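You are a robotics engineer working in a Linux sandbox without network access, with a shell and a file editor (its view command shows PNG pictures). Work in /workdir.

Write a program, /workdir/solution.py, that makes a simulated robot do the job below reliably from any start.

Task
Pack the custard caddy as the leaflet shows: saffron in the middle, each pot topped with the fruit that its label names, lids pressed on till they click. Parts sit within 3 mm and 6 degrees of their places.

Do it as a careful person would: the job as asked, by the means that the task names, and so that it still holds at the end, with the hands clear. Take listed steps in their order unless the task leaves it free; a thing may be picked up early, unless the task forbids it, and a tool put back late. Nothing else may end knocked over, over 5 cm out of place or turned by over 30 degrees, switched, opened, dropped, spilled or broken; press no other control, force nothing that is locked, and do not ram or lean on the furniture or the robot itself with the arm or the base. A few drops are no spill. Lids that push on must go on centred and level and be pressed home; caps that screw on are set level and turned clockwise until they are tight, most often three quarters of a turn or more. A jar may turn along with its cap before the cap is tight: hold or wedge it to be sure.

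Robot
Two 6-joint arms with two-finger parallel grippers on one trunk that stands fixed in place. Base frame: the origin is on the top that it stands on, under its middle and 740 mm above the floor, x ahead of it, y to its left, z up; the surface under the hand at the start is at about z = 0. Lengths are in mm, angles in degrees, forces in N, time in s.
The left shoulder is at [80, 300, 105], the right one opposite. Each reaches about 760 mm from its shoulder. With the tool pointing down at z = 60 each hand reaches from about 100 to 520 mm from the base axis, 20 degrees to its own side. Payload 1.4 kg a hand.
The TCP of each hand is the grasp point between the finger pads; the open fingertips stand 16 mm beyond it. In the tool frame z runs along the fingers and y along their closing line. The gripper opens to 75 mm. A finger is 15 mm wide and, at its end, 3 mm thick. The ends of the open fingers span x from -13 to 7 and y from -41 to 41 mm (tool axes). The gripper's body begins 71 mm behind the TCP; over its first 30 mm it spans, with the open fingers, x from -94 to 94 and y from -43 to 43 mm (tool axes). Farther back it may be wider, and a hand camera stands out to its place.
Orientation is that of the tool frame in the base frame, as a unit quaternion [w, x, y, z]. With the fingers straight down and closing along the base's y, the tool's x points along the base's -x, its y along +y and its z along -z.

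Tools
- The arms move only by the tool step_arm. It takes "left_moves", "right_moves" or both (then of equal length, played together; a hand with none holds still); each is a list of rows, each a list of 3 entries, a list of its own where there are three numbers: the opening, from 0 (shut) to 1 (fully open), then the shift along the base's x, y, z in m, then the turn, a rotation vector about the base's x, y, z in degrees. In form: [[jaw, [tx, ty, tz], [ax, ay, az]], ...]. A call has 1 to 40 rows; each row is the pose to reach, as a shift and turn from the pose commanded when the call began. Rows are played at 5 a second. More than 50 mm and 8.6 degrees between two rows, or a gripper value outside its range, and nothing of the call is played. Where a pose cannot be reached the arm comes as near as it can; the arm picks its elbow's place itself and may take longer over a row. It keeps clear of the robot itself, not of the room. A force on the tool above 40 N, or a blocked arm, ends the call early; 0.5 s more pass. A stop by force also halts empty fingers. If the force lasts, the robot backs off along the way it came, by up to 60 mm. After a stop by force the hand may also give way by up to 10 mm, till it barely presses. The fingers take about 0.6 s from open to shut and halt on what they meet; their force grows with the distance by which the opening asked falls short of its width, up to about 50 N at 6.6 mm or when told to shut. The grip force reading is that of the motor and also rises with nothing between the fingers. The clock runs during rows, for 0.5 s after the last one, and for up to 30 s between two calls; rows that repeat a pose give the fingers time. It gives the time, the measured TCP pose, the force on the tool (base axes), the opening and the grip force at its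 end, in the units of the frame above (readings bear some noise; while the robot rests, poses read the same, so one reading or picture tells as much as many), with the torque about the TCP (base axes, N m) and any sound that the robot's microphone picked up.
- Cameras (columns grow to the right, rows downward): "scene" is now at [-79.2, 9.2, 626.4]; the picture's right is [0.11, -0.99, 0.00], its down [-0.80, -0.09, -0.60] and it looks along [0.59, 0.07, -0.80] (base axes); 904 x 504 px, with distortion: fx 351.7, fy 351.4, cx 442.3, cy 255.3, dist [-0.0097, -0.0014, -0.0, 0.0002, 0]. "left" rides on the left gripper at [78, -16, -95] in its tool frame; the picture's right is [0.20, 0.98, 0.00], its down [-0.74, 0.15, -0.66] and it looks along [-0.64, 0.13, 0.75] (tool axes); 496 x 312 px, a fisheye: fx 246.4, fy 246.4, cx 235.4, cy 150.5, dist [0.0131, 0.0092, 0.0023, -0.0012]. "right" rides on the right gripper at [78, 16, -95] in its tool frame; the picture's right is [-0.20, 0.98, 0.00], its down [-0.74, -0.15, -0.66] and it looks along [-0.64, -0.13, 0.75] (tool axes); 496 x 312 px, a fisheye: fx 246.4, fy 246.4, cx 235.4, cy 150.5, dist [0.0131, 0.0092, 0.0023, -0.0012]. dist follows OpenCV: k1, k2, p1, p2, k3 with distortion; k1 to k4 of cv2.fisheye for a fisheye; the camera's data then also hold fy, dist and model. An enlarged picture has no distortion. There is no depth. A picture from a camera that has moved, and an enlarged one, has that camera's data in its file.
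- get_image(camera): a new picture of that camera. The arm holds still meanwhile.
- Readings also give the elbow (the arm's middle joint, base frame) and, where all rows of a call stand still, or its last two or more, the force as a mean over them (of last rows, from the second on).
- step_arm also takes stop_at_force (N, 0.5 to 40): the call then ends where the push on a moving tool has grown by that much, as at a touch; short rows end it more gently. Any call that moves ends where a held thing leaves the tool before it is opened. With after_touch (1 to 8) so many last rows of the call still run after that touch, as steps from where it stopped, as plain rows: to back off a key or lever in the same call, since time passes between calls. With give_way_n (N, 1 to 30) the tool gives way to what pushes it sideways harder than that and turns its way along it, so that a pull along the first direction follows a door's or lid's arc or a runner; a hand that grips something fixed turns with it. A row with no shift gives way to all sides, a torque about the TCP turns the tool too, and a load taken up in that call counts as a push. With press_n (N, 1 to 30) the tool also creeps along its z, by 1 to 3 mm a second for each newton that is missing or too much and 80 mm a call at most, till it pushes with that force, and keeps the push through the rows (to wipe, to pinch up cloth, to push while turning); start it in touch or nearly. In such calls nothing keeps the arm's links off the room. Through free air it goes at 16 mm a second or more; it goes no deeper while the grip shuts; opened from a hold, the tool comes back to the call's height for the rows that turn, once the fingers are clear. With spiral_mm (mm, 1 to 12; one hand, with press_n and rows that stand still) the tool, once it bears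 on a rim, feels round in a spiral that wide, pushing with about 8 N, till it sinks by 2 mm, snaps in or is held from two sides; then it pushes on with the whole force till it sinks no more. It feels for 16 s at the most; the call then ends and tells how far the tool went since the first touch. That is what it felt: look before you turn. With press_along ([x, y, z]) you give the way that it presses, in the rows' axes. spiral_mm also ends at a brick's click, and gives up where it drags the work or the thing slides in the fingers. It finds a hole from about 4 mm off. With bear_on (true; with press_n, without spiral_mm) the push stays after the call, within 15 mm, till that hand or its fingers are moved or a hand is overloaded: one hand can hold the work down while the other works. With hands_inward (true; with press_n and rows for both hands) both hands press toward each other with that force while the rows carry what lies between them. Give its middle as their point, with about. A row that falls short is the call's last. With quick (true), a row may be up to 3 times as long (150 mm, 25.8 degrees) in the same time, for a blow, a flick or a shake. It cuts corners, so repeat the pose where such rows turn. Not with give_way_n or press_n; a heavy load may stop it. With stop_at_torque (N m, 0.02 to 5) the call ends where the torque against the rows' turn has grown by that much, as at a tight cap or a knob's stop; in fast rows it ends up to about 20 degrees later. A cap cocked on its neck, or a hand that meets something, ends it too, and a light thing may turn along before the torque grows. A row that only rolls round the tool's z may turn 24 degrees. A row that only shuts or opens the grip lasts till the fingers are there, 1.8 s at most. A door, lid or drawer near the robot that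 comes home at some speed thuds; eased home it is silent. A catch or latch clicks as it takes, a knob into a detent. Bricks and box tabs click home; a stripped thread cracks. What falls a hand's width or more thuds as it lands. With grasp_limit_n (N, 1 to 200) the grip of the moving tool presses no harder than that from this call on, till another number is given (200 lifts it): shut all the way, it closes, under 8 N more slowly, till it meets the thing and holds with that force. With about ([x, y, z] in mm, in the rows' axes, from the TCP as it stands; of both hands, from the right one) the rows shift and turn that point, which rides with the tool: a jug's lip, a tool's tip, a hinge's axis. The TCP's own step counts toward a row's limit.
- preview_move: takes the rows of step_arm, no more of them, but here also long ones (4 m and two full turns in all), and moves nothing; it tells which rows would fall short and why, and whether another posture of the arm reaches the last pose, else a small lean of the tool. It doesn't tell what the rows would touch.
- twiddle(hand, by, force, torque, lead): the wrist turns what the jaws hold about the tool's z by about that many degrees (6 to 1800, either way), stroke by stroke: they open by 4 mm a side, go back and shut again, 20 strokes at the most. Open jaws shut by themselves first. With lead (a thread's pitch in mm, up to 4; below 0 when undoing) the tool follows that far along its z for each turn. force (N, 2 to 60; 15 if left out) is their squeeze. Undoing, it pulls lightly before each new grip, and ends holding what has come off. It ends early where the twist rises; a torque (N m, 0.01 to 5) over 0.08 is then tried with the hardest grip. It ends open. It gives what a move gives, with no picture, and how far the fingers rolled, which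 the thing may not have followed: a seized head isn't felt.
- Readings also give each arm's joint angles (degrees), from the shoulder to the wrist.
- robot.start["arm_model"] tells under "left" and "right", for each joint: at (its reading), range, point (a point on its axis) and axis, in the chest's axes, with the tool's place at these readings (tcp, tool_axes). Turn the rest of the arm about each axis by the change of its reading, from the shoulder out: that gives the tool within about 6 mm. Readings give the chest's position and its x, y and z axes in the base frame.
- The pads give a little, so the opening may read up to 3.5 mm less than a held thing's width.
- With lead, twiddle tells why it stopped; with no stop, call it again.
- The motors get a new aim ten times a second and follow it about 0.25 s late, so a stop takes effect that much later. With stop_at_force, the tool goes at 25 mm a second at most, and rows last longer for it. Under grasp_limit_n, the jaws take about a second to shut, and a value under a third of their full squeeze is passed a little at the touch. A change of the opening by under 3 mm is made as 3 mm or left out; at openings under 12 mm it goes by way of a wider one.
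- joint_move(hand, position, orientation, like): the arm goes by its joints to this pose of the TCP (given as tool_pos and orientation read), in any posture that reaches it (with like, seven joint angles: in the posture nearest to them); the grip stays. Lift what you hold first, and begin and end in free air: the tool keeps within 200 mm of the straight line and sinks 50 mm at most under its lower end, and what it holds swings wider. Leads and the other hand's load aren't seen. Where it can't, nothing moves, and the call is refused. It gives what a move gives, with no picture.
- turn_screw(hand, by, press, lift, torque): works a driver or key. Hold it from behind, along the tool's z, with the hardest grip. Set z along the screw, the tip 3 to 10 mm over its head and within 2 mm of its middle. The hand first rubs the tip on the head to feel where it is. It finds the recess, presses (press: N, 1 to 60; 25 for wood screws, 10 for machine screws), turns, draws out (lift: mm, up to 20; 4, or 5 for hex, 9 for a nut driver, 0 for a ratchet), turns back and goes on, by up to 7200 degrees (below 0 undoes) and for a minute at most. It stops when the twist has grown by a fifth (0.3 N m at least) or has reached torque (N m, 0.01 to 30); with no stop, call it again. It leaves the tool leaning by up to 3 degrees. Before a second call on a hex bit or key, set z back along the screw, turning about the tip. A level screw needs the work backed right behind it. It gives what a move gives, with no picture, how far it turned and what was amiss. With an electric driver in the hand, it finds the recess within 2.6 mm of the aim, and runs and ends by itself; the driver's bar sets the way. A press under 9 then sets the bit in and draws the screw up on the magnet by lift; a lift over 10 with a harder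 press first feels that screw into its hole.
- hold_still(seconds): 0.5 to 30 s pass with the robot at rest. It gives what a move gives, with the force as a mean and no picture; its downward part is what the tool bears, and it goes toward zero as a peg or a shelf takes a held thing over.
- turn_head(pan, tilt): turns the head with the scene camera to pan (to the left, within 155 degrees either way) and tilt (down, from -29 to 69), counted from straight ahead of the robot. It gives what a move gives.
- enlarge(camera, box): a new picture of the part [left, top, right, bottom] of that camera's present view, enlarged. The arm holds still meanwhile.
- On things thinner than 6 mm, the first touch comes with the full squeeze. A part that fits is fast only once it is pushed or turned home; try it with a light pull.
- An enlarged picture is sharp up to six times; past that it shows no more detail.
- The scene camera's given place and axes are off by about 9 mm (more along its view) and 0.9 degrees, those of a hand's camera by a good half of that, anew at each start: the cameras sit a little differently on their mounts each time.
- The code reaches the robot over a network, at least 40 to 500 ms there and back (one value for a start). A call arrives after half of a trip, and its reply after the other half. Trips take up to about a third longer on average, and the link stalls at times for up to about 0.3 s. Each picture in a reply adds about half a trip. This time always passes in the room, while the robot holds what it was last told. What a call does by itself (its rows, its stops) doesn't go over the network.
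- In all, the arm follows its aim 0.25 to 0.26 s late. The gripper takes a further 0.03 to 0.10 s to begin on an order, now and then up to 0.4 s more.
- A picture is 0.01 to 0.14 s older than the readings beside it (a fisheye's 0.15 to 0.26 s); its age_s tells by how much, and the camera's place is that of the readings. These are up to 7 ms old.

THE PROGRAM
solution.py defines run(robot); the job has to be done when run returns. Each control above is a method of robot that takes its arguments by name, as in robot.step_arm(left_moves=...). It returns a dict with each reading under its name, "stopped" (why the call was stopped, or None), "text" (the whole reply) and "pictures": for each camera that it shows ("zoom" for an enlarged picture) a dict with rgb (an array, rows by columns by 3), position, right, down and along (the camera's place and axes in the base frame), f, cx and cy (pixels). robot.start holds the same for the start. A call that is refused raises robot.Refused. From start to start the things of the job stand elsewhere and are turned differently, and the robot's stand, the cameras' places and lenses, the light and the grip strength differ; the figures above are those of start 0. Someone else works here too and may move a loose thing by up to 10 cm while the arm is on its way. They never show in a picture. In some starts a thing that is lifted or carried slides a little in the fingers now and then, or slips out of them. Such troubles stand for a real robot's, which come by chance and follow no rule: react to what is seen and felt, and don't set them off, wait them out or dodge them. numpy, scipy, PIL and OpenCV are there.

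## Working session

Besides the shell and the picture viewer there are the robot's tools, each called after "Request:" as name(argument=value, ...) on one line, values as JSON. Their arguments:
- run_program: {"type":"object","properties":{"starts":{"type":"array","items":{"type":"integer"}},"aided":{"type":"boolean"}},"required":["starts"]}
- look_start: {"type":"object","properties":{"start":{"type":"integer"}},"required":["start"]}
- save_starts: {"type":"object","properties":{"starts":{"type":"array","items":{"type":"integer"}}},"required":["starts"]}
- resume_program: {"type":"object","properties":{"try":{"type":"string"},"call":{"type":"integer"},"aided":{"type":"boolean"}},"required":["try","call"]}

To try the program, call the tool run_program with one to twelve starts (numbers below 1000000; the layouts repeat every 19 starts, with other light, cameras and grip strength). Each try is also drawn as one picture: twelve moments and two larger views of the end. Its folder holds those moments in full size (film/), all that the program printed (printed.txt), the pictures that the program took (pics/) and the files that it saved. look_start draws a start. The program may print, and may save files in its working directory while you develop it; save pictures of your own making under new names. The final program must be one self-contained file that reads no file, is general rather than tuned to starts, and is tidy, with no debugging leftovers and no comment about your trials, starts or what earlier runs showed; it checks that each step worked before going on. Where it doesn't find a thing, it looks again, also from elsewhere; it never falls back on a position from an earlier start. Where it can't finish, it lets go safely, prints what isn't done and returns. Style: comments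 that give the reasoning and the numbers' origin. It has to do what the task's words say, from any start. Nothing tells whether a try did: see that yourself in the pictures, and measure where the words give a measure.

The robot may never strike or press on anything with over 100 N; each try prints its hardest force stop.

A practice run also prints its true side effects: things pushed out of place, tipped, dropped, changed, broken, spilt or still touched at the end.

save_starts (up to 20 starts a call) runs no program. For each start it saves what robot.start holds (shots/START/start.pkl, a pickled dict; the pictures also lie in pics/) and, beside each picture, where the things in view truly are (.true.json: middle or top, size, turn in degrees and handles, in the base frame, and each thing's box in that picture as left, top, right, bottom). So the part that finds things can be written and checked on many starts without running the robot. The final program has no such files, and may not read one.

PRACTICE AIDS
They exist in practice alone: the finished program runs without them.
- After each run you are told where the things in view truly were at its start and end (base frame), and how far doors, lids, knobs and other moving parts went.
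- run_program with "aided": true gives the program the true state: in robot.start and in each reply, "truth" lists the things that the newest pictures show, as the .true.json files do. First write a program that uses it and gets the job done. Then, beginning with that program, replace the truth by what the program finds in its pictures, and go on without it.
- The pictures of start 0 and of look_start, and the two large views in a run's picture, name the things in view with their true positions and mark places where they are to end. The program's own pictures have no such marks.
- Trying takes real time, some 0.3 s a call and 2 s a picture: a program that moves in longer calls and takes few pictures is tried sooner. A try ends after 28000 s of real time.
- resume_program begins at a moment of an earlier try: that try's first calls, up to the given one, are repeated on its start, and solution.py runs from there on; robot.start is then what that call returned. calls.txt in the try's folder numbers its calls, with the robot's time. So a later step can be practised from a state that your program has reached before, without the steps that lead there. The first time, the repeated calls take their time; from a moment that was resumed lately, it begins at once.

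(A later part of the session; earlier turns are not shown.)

```bash
cd /workdir && wc -l src/*.py && cat build.sh && ls runs | tail -20
```

```text
    8 src/00_head.py
   99 src/10_geometry.py
  136 src/20_kinematics.py
  292 src/30_edges.py
   68 src/35_solids.py
  248 src/40_shapes.py
  199 src/50_robot.py
   78 src/60_room.py
  256 src/70_survey.py
  195 src/80_plan.py
  504 src/90_job.py
 2083 total
#!/bin/bash
# ./build.sh [extra files]: solution.py = src/*.py + extras ; also dev/sol.py (no extras) for offline use
cd /workdir; cat src/*.py > dev/sol.py; cat dev/sol.py "$@" > solution.py; python3 -m py_compile solution.py
019_start7
020_start3
020_start8
021_start3
022_start3
023_start3
023_start8
024_start3
025_start0
025_start13
025_start3
025_start8
026_start13
027_start1
027_start2
027_start3
027_start4
027_start6
027_start8
028_start6
```

```bash
cd /workdir && cat src/90_job.py
```

```text
# ---------------------------------------------------------------------------
# The job.
# ---------------------------------------------------------------------------

FRUITS = {"apple": APPLE, "banana": BANANA, "strawberry": STRAWBERRY, "grape": GRAPE}
# The leaflet draws the apple's skin and the strawberry's tip toward the caddy's +y.
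TURNED_AS_DRAWN = (APPLE, STRAWBERRY)
NEEDED = {TIN: 1, POT: 4, LID: 4, **{fruit: 1 for fruit in FRUITS.values()}}
# The robot itself ends a call at 40 N.
PRESS_FORCES = (12, 17, 21, 24, 27, 30, 33, 36)


def seat_in_caddy(part, well):
    x, y = WELLS.get(well, (0, 0))
    z = {TIN: 0, POT: 0, LID: SHOULDER}.get(part, CUSTARD_TOP)
    return standing(x, y, WELL_FLOOR + z)


def log(*a):
    pass


class Load:
    """A thing in the fingers. `grasp` is its pose in the tool's frame, `taken` that at the grip."""

    def __init__(self, thing, hold, grasp, opening):
        self.thing, self.hold, self.grasp, self.taken, self.opening = thing, hold, grasp, grasp, opening


class Job:
    def __init__(self, robot):
        self.robot, self.head = robot, None
        self.arms = [Arm(robot, "left"), Arm(robot, "right")]
        self.caddy, self.fixed, self.loose, self.packed = None, ROBOT_PARTS, [], {}
        self.silent = set()

    # --- what is where ---

    def around(self, *without):
        things = self.fixed + self.loose + [self.caddy] + list(self.packed.values())
        return [t for t in things if t is not None and t not in without]

    @property
    def boards(self):
        return [t for t in self.fixed if t.shape is Board]

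    def caddy_shape(self):
        return Caddy([well for part, well in self.packed if part in (TIN, POT)])

    def seat(self, part, well):
        return self.caddy.pose @ seat_in_caddy(part, well)

    def over_caddy(self, thing):
        return Caddy.solid.distance(place_of(inv(self.caddy.pose), thing.middle) * [1, 1, 0]) < 1

    def move_caddy(self, T):
        for thing in filter(self.over_caddy, self.loose):
            thing.pose = T @ inv(self.caddy.pose) @ thing.pose
        self.caddy = Thing(Caddy, T)
        for (part, well), thing in self.packed.items():
            thing.pose = self.seat(part, well)

    def hide_packed(self, view):
        for thing in self.packed.values():
            view.hide(place_of(thing.pose, thing.shape.hull.cloud), 1.5)
        return view

    def survey(self):
        self.head = self.head or Head(self.robot)
        tiles = self.head.tiles()
        self.move_caddy(self.head.find_caddy(tiles, self.caddy_shape(), [self.caddy.pose] if self.caddy else []))
        view = top_view(tiles, self.head.camera)
        leaflet = find_leaflet(view, self.caddy.pose)
        for thing in leaflet:
            view.hide(thing.cloud, 6)
        self.fixed = ROBOT_PARTS + leaflet + find_boards(view)
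        # Against the caddy's own colours nothing can be told from here; what lay on it is kept.
        self.loose = list(filter(self.over_caddy, self.loose))
        known = self.loose + list(self.packed.values())
        for thing in [self.caddy] + known:
            view.hide(thing.cloud, 2)
        missing = {part: count - sum(t.shape is part for t in known) for part, count in NEEDED.items()}
        self.loose += find_large(POT, missing[POT], view, custard_map(view), self.boards)
        small = [part for part in (TIN, *FRUITS.values()) if missing[part]]
        self.loose += find_small(small + [LEMON], view, self.boards)
        self.loose += find_large(LID, missing[LID], view, lid_map(view), self.boards)
        log("survey", self)

    def sight_caddy(self, arm, shift, turn, tries=2):
        """The caddy as this arm's camera sees it now, past what is packed and what is held."""
        T = self.caddy.pose
        view = self.hide_packed(arm.look(place_of(T, block((-110, -115, CADDY_TOP), (110, 110, CADDY_TOP + 0.1), 30))))
        for thing in self.loose:
            view.hide(place_of(thing.pose, thing.shape.hull.cloud), 1.5)
        found = fit(self.caddy_shape(), T, view, freedom(shift, turn, lever=view.eye - T[:3, 3]), tries)
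        log("caddy", view, self.caddy_shape(), found, T)
        if found.score < 0.45:
            raise Trouble("the caddy isn't where it was")
        return found.pose

    def follow_caddy(self, arm):
        """Takes the caddy to be where the hand sees it, so that the arm's own errors cancel."""
        self.move_caddy(self.sight_caddy(arm, 2, 0.6))

    def calibrate(self, arm):
        """Finds the camera's place from the fingers, and the arm's errors from eight views of the caddy."""
        view = arm.look(place_of(arm.tool, finger_points(arm.opening)[:72]))
        view.camera, view.hidden = np.eye(4), 0 * view.hidden
        guess = inv(arm.model.mount)
        fingers = fit(Fingers(arm.opening), guess, view, freedom(6, 0.5, lever=-guess[:3, 3]), tries=4)
        sightings = []
        while len(sightings) < 8:
            tools = outlooks(arm.model, self.caddy.middle, [240, 320])
            room = clearance(tools, hand_points(arm.jaw, arm.model.mount), self.around())
            tools = tools[(room > 39) & (tools[:, 2, 3] > 130)]
            joints = arm.model.joints_for(tools)
            # Each view is as unlike the earlier ones as can be; the inner joints count for more.
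            novelty = [norm((joints - q) * [2, 1.5, 1.5, 1, 1, 0.5]) for q, _ in sightings]
            self.travel(arm, tools[np.argmax(np.min(novelty, 0) if novelty else arm.model.slack(tools))])
            seen = self.sight_caddy(arm, *((8, 3, 4) if len(sightings) < 2 else (3, 0.8)))
            sightings.append((arm.q, self.caddy.pose @ inv(seen) @ arm.camera))
            arm.model = arm.model.calibrated(sightings, fingers if fingers.score > 0.5 else None)
        arm.calibrated = True
        log("calibrated", arm, fingers, sightings)

    # --- getting about ---

    def check(self, arm, went_through):
        """After a move: the load is still there, and nothing stopped the arm."""
        load = arm.load
        if load:
            load.thing.pose = arm.tool @ load.grasp
            if arm.opening < load.opening - 6:
                arm.load = None
                self.loose.remove(load.thing)
                log("slip", arm, load)
                raise Trouble("the %s slipped out of the fingers" % load.thing.shape.name)
        if not went_through:
            raise Trouble("the %s arm was stopped: %s" % (arm.side, arm.reply["stopped"] or "something is in its way"))

    def go(self, arm, joints):
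        points, held = hand_points(max(arm.jaw, arm.opening), arm.model.mount), arm.load and arm.load.thing
        if held:
            points = np.vstack([points, place_of(arm.load.grasp, held.shape.solid.cloud)])
        path, margin = way_between(arm.model, arm.q, joints, points, self.around(held))
        log("way", margin)
        self.check(arm, arm.follow(path, CARRY_PACE if held else FREE_PACE))

    def travel(self, arm, tool):
        for other in self.arms:
            if other is not arm:
                self.park(other)
        self.go(arm, arm.model.joints_for(tool))

    def park(self, arm):
        if abs(arm.q - REST[arm.side]).max() > 4 * DEG:
            self.go(arm, REST[arm.side])

    # --- measuring parts with a hand's camera ---

    def look_at(self, arm, thing, margin):
        """A close View. The hand's shadow spoils the hues, so any change of colour counts as an edge."""
        view = arm.look(thing.middle + BALL * (norm(thing.shape.solid.half[1:]) + margin))
        view.plain = False
        return view

    def inspect(self, arm, thing, wide):
        """Measures a loose thing. Its height is known the better over the caddy."""
        part, height = thing.shape, 0.7 if self.over_caddy(thing) else 2.0
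        view = self.look_at(arm, thing, 22 if wide else 8)
        guesses = thing.pose[None]
        if wide and not self.over_caddy(thing):
            rests = part.rests[:1] if part.spins and tilt_of(thing.pose) < 45 * DEG else part.rests
            guesses = np.concatenate([guesses, resting_guesses(part, view, thing.middle, self.boards, rests)])
            view.plain = True
        fits = [fit(self.shown(thing), T, view, part.lying_leeway(T, *((4, 8) if wide else (1.5, 3)), height), tries=2)
                for T in guesses]
        found = max(fits, key=lambda f: f.score * f.shown + (leafiness(view, f.pose) if part is STRAWBERRY else 0))
        log("inspect", view, part, found, thing.pose)
        if not found.is_real(view):
            self.loose.remove(thing)
            raise Trouble("the %s isn't where it was" % part.name)
        thing.pose = found.pose

    def shown(self, thing):
        sunk = self.over_caddy(thing) and thing.pose[2, 3] < CADDY_TOP - 5
        return Sunk(thing.shape) if sunk and thing.shape in (TIN, POT) else thing.shape

    def check_grasp(self, arm):
        """Measures how the held part sits in the fingers: as it did before, unless it is seen to have slid."""
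        load, part = arm.load, arm.load.thing.shape
        view = self.look_at(arm, load.thing, 7)
        guess, axes = arm.tool @ load.taken, arm.tool[:3, :3]
        shape = part
        if part in (BANANA, LID):
            shape = Squeezed(part, load.taken[1, :3], min((arm.opening + 0.5) / load.hold.width, 1))
        found = fit(shape, guess, view, part.leeway(guess, (0.7, 0.7, 0.7), (1, 2.5, 1.5), axes), tries=2)
        slid = fit(shape, guess, view, part.leeway(guess, (3, 1.5, 5), (2, 8, 4), axes), tries=4)
        log("slid", found.score, slid.score)
        if slid.score > found.score + 0.1 and slid.is_real(view):
            found, load.taken = slid, inv(arm.tool) @ slid.pose
        log("in hand", view, part, found, guess, shape)
        if not found.is_real(view):
            raise Trouble("the %s doesn't sit in the fingers as it should" % part.name)
        load.thing.pose, load.grasp = found.pose, inv(arm.tool) @ found.pose

    def home_in(self, arm, look, wanted, within):
        """Corrects until a picture from that very place agrees as well; false if the hand is blocked."""
        for _ in range(4):
            if not arm.settle(wanted(), within):
                return False
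            look()
            if arm.miss(wanted()) < 1.3 * within:
                break
        return True

    # --- taking a part ---

    def plan(self, thing, well):
        part, move = thing.shape, Move()
        for hold in HOLDS[part]:
            for any_spin in (False, True) if part in TURNED_AS_DRAWN else (True,):
                if move.cost == np.inf:
                    move = plan(self.arms, thing, hold, Goal(self.seat(part, well), any_spin, True), self.around(thing))
        return move

    def approach(self, thing, well, move):
        """Looks at a thing from the planned side and thinks again, until the plan stands."""
        for _ in range(3):
            arm = move.arm
            arm.jaw = move.hold.opening
            tools = np.array([backed(thing.pose @ move.grip, d) for d in np.linspace(LOOK_FAR, LOOK_NEAR, 5)])
            room = clearance(tools, hand_points(arm.jaw, arm.model.mount), self.around(thing))
            room = np.minimum(room, own_room(arm.model, tools, hand_points(arm.jaw, arm.model.mount)))
            self.travel(arm, next(iter(tools[(arm.model.slack(tools) > 0) & (room > 5)]), tools[-1]))
            self.inspect(arm, thing, True)
            move = self.plan(thing, well)
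            if move.cost == np.inf or (
                    move.arm is arm and norm(step_between(arm.tool, thing.pose @ move.grip)[3:]) < 30 * DEG):
                break
        return move

    def grip(self, arm, thing, hold):
        """Shuts the fingers, which pushes the part to the middle between them."""
        arm.set_jaw(0, grasp_limit_n=hold.force)
        log("gripped", arm, thing)
        if not -7 < arm.opening - hold.width < 4:
            arm.set_jaw(hold.width + hold.play)
            raise Trouble("the fingers missed the %s" % thing.shape.name)
        grasp = inv(arm.tool) @ thing.pose
        arm.load = Load(thing, hold, shifted(grasp, -Y * place_of(grasp, hold.height * UP)[1]), arm.opening)

    def take(self, thing, move):
        arm, hold, part = move.arm, move.hold, thing.shape
        arm.jaw = hold.opening
        self.travel(arm, backed(thing.pose @ move.grip, LOOK_NEAR))
        if self.over_caddy(thing):
            self.follow_caddy(arm)
        self.inspect(arm, thing, False)
        # Aim with the fingertips just short of the part, so that the last stretch is a short one.
        tool = thing.pose @ move.grip
        overlap = FINGERTIP - place_of(inv(move.grip), part.hull.cloud)[:, 2].min()
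        if not (arm.settle(backed(tool, min(overlap + 4, LOOK_NEAR)), 1.5 if hold is HOLDS[part][0] else 1.0)
                and arm.glide(tool) and arm.miss(tool) < 5
                and self.home_in(arm, lambda: self.inspect(arm, thing, False), lambda: thing.pose @ move.grip, 1.8)):
            # Drawn together, fingers that were pushed against something come free without carrying it off.
            arm.set_jaw(hold.width + 3, grasp_limit_n=6)
            raise Trouble("something is in the fingers' way at the %s" % part.name)
        log("before grip", arm, thing.pose @ move.grip, thing)
        self.grip(arm, thing, hold)
        self.check(arm, arm.rise(LIFT))
        self.check_grasp(arm)

    # --- leaving it ---

    def leaving_pose(self, arm, goal):
        T = way_to_leave(arm.model, arm.load, goal, self.around(arm.load.thing))
        if T is None:
            raise Trouble("the %s can't be put there from this grip" % arm.load.thing.shape.name)
        return T

    def let_go(self, arm):
        """Fingers that can't open freely are wedged, and would carry the work off: they try higher up."""
        load = arm.load
        for _ in range(3):
            arm.set_jaw(max(load.opening, load.hold.width) + load.hold.play)
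            log("opened", arm.opening - arm.jaw)
            if arm.opening > arm.jaw - 1.2:
                break
            arm.set_jaw(0)
            arm.rise(4)
        else:
            arm.set_jaw(load.hold.width + 2)
        arm.load = None

    def set_down(self, arm, goal):
        load, T = arm.load, self.leaving_pose(arm, goal)
        self.travel(arm, shifted(T, 25 * UP) @ inv(load.grasp))
        self.check(arm, arm.glide(T @ inv(load.grasp)))
        self.let_go(arm)
        load.thing.pose = goal.pose if load.thing.shape.spins or tilt_of(inv(goal.pose) @ T) > DEG else T
        self.check(arm, arm.rise(LIFT))

    def release_height(self, load, seat):
        """The least at which the opened fingers miss the pot even if the hand sinks by 2.5 mm.

        A round fruit that fell even that far would roll, so it is always let go at its lowest.
        """
        heights = load.hold.drop + np.arange(0, 8, 0.5)
        tools = shifted(seat, (heights - 2.5)[:, None] * UP) @ inv(load.grasp)
        clear = clearance(tools, finger_points(load.hold.width + load.hold.play), self.packed.values()) > 1
        return heights[0 if load.thing.shape.rolls else np.argmax(clear) if clear.any() else -1]

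    def lay_fruit(self, arm, well, seat):
        """Nothing guides a fruit. It is measured as it lies between the opened fingers, and shifted if need be."""
        fruit, hold = arm.load.thing, arm.load.hold

        def tool():
            return shifted(self.caddy.pose @ seat, drop * UP) @ inv(arm.load.grasp)

        for tries_left in (3, 2, 1, 0):
            drop = self.release_height(arm.load, self.caddy.pose @ seat)
            self.check(arm, arm.glide(shifted(tool(), UP)))
            self.check(arm, self.home_in(arm, lambda: self.follow_caddy(arm), tool, 0.9))
            log("down", arm, tool(), drop)
            self.let_go(arm)
            beside = self.misplacement(arm, fruit, well)[0]
            # To hold again, the tips have to reach about to the middle; past the middle of a round fruit.
            above_middle = place_of(arm.tool, FINGERTIP * UP)[2] - fruit.middle[2]
            if not (1.5 < beside < 5 and above_middle < (-1 if fruit.shape.rolls else 2) and tries_left):
                return
            self.grip(arm, fruit, hold)

    def insert(self, arm, well, any_spin):
        """Brings the load over its seat, aims from two heights, lowers it and lets go."""
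        load, part = arm.load, arm.load.thing.shape
        seat = inv(self.caddy.pose) @ self.leaving_pose(arm, Goal(self.seat(part, well), any_spin, True))
        # How far above its seat the part first meets something. A lid has to pass over the fruit, too.
        entry = {TIN: WELL_DEPTH, POT: WELL_DEPTH, LID: RIM - SHOULDER}.get(part, RIM - CUSTARD_TOP)
        hover = entry + (34 if part is LID else 15)

        def tool(height):
            return shifted(self.caddy.pose @ seat, height * UP) @ inv(load.grasp)

        def aim():
            self.check_grasp(arm)
            self.follow_caddy(arm)
            self.leaving_pose(arm, Goal(self.caddy.pose @ seat, False, True))

        self.travel(arm, tool(hover))
        for _ in range(3):
            aim()
            self.check(arm, arm.glide(tool(entry + 4)))
            aim()
            if part in FRUITS.values():
                self.lay_fruit(arm, well, seat)
                break
            self.check(arm, arm.settle(tool(entry + 3), 1.0))
            log("above", arm, tool(entry + 3), "")
            self.check(arm, arm.glide(tool(load.hold.drop)))
            log("down", arm, tool(load.hold.drop), "")
            if arm.tool[2, 3] < tool(min(entry - 2, 5))[2, 3]:
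                self.let_go(arm)
                break
            self.check(arm, arm.rise(entry + 10))
        else:
            raise Trouble("the %s won't go in" % part.name)
        self.check(arm, arm.rise(LIFT))

    def misplacement(self, arm, thing, well):
        """How far a part that was just left lies beside its seat and above it, and its tilt; infinite if unseen."""
        part = thing.shape
        self.follow_caddy(arm)
        seat = self.seat(part, well)
        guess = thing.pose = standing(*seat[:3, 3], yaw_of(thing.pose))
        view, shape = self.look_at(arm, thing, 12), self.shown(thing)
        # A part that is in its well, or on its pot, can't be far off; a fruit only lies at a known height.
        shift, turn = ((1.5, 1.5, 0.4), (1, 1, 4)) if part in FRUITS.values() else ((0.6, 0.6, 1.5), 0.7)
        found = fit(shape, guess, view, part.leeway(guess, shift, turn), tries=3)
        astray = fit(shape, guess, view, part.leeway(guess, 3.5, 7), tries=5)
        log("slid", found.score, astray.score)
        found = astray if astray.score > found.score + 0.1 else found
        log("placed", view, part, found, guess)
        if not found.is_real(view):
            return np.full(3, np.inf)
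        thing.pose = found.pose
        offset = thing.middle - place_of(seat, part.solid.middle)
        return norm(offset[:2]), offset[2], tilt_of(inv(seat) @ found.pose)

    def press(self, arm, lid):
        """Presses a lid with the shut fingers' tips on the middle of its top; true if it has clicked."""
        axes = tool_axes(*grid(HEADINGS * DEG, np.arange(-30, 46, 7.5) * DEG))
        # A leaning finger touches with the lower corner of its tip.
        corner = np.where(axes[:, 2, :1] < -0.05, 6, np.where(axes[:, 2, :1] > 0.05, -7, 0)) * X + FINGERTIP * UP
        tools = pose(axes, place_of(lid.pose, 2 * LID.solid.middle) - (axes @ corner[..., None])[..., 0])
        cost = effort(arm.model, tools, 0, self.around(lid), strict=False)
        tool = tools[np.argmin(cost + norm(step_between(arm.tool, tools)[:, 3:]))]
        self.travel(arm, shifted(tool, 14 * UP))
        arm.set_jaw(0, grasp_limit_n=10)
        arm.settle(shifted(tool, 5 * UP), 1.5)
        self.check(arm, arm.glide(tool))
        log("above", arm, tool, "")
        arm.press(PRESS_FORCES)
        log("pressed", arm.clicked, arm.reply["stopped"] or "")
        self.check(arm, arm.rise(LIFT + 15))
        return any(a.clicked for a in self.arms)

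    def finish(self, arm, thing, well):
        """Checks a part that was left at its seat, and presses it if it's a lid. Is it home? None if unseen."""
        part = thing.shape
        if part is LID and any(a.clicked for a in self.arms):
            # It has caught as it was set on, so it needs no look, only the press.
            thing.pose = self.seat(part, well)
        else:
            beside, above, tilt = self.misplacement(arm, thing, well)
            # Of the 3 mm allowed, a fruit keeps back the error in measuring; the others' seats centre them.
            if tilt > 5 * DEG or above > 4 or beside > (2.4 if part in FRUITS.values() else 3):
                return None if beside == np.inf else False
        if part is not LID or self.press(arm, thing) or self.press(arm, thing):
            self.silent.discard(well)
            return True
        # A lid that stays silent is set on anew once; after that it is left, and reported at the end.
        again = well in self.silent
        self.silent.add(well)
        return again

    def pack(self, part, well):
        """Brings a part to its seat; false if none of its kind can be gripped as things stand."""
        home = None
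        for _ in range(8):
            things = [t for t in self.loose if t.shape is part]
            choices = [(self.plan(t, well), t) for t in list(filter(self.over_caddy, things)) or things]
            if not choices:
                raise Trouble("no %s is in sight" % part.name)
            move, thing = min(choices, key=lambda c: c[0].cost)
            if move.cost == np.inf:
                return False
            log("plan", part, well, move, thing)
            move = self.approach(thing, well, move)
            if move.cost == np.inf:
                continue
            # Seen from this side, a part may turn out to be at its seat already.
            if home is None and norm(thing.pose[:3, 3] - self.seat(part, well)[:3, 3]) < 5:
                home = self.finish(move.arm, thing, well)
            if not home:
                self.take(thing, move)
                if not move.goal.final:
                    self.set_down(move.arm, move.goal)
                    continue
                self.insert(move.arm, well, move.goal.any_spin)
                home = self.finish(move.arm, thing, well)
            if home:
                self.loose.remove(thing)
                self.packed[part, well] = thing
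                self.move_caddy(self.caddy.pose)
                for arm in self.arms:
                    arm.clicked = False
                return True
        raise Trouble("the %s doesn't come to sit right" % part.name)

    def stages(self):
        """What is left to do, in the leaflet's order. Far wells come first, to save reaching over."""
        def far_first(side):
            return sorted(WELLS, key=lambda well: -norm(self.seat(POT, well)[:3, 3] - FOOT[side]))
        stages = [[(TIN, "middle")], [(POT, well) for well in far_first("left")],
                  [(FRUITS[well], well) for well in far_first("right")], [(LID, well) for well in far_first("right")]]
        stages = [[step for step in stage if step not in self.packed] for stage in stages]
        return [stage for stage in stages if stage]

    def clear_hands(self):
        """Sets down whatever is held, and takes both hands out of the way."""
        for arm in self.arms:
            if abs(arm.q - REST[arm.side]).max() > 4 * DEG:
                arm.rise(max(130 - arm.tool[2, 3], 0) + 1)
            if arm.load:
                thing = arm.load.thing
                for spot in free_spots(self.around(thing), thing.middle):
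                    goal = Goal(resting(thing.shape, UPRIGHT, spot), True)
                    if arm.load and way_to_leave(arm.model, arm.load, goal, self.around(thing)) is not None:
                        self.set_down(arm, goal)
            self.park(arm)

    def pack_all(self):
        while self.stages():
            stage = self.stages()[0]
            if not any(self.pack(*step) for step in stage):
                raise Trouble("the %s can't be gripped" % stage[0][0].name)

    def work(self):
        for _ in range(6):
            try:
                self.clear_hands()
                self.survey()
                for arm in self.arms:
                    if not arm.calibrated:
                        self.calibrate(arm)
                self.pack_all()
                self.clear_hands()
                return
            except Trouble as trouble:
                log("TROUBLE", trouble)
                print("Starting afresh: %s." % trouble)
```

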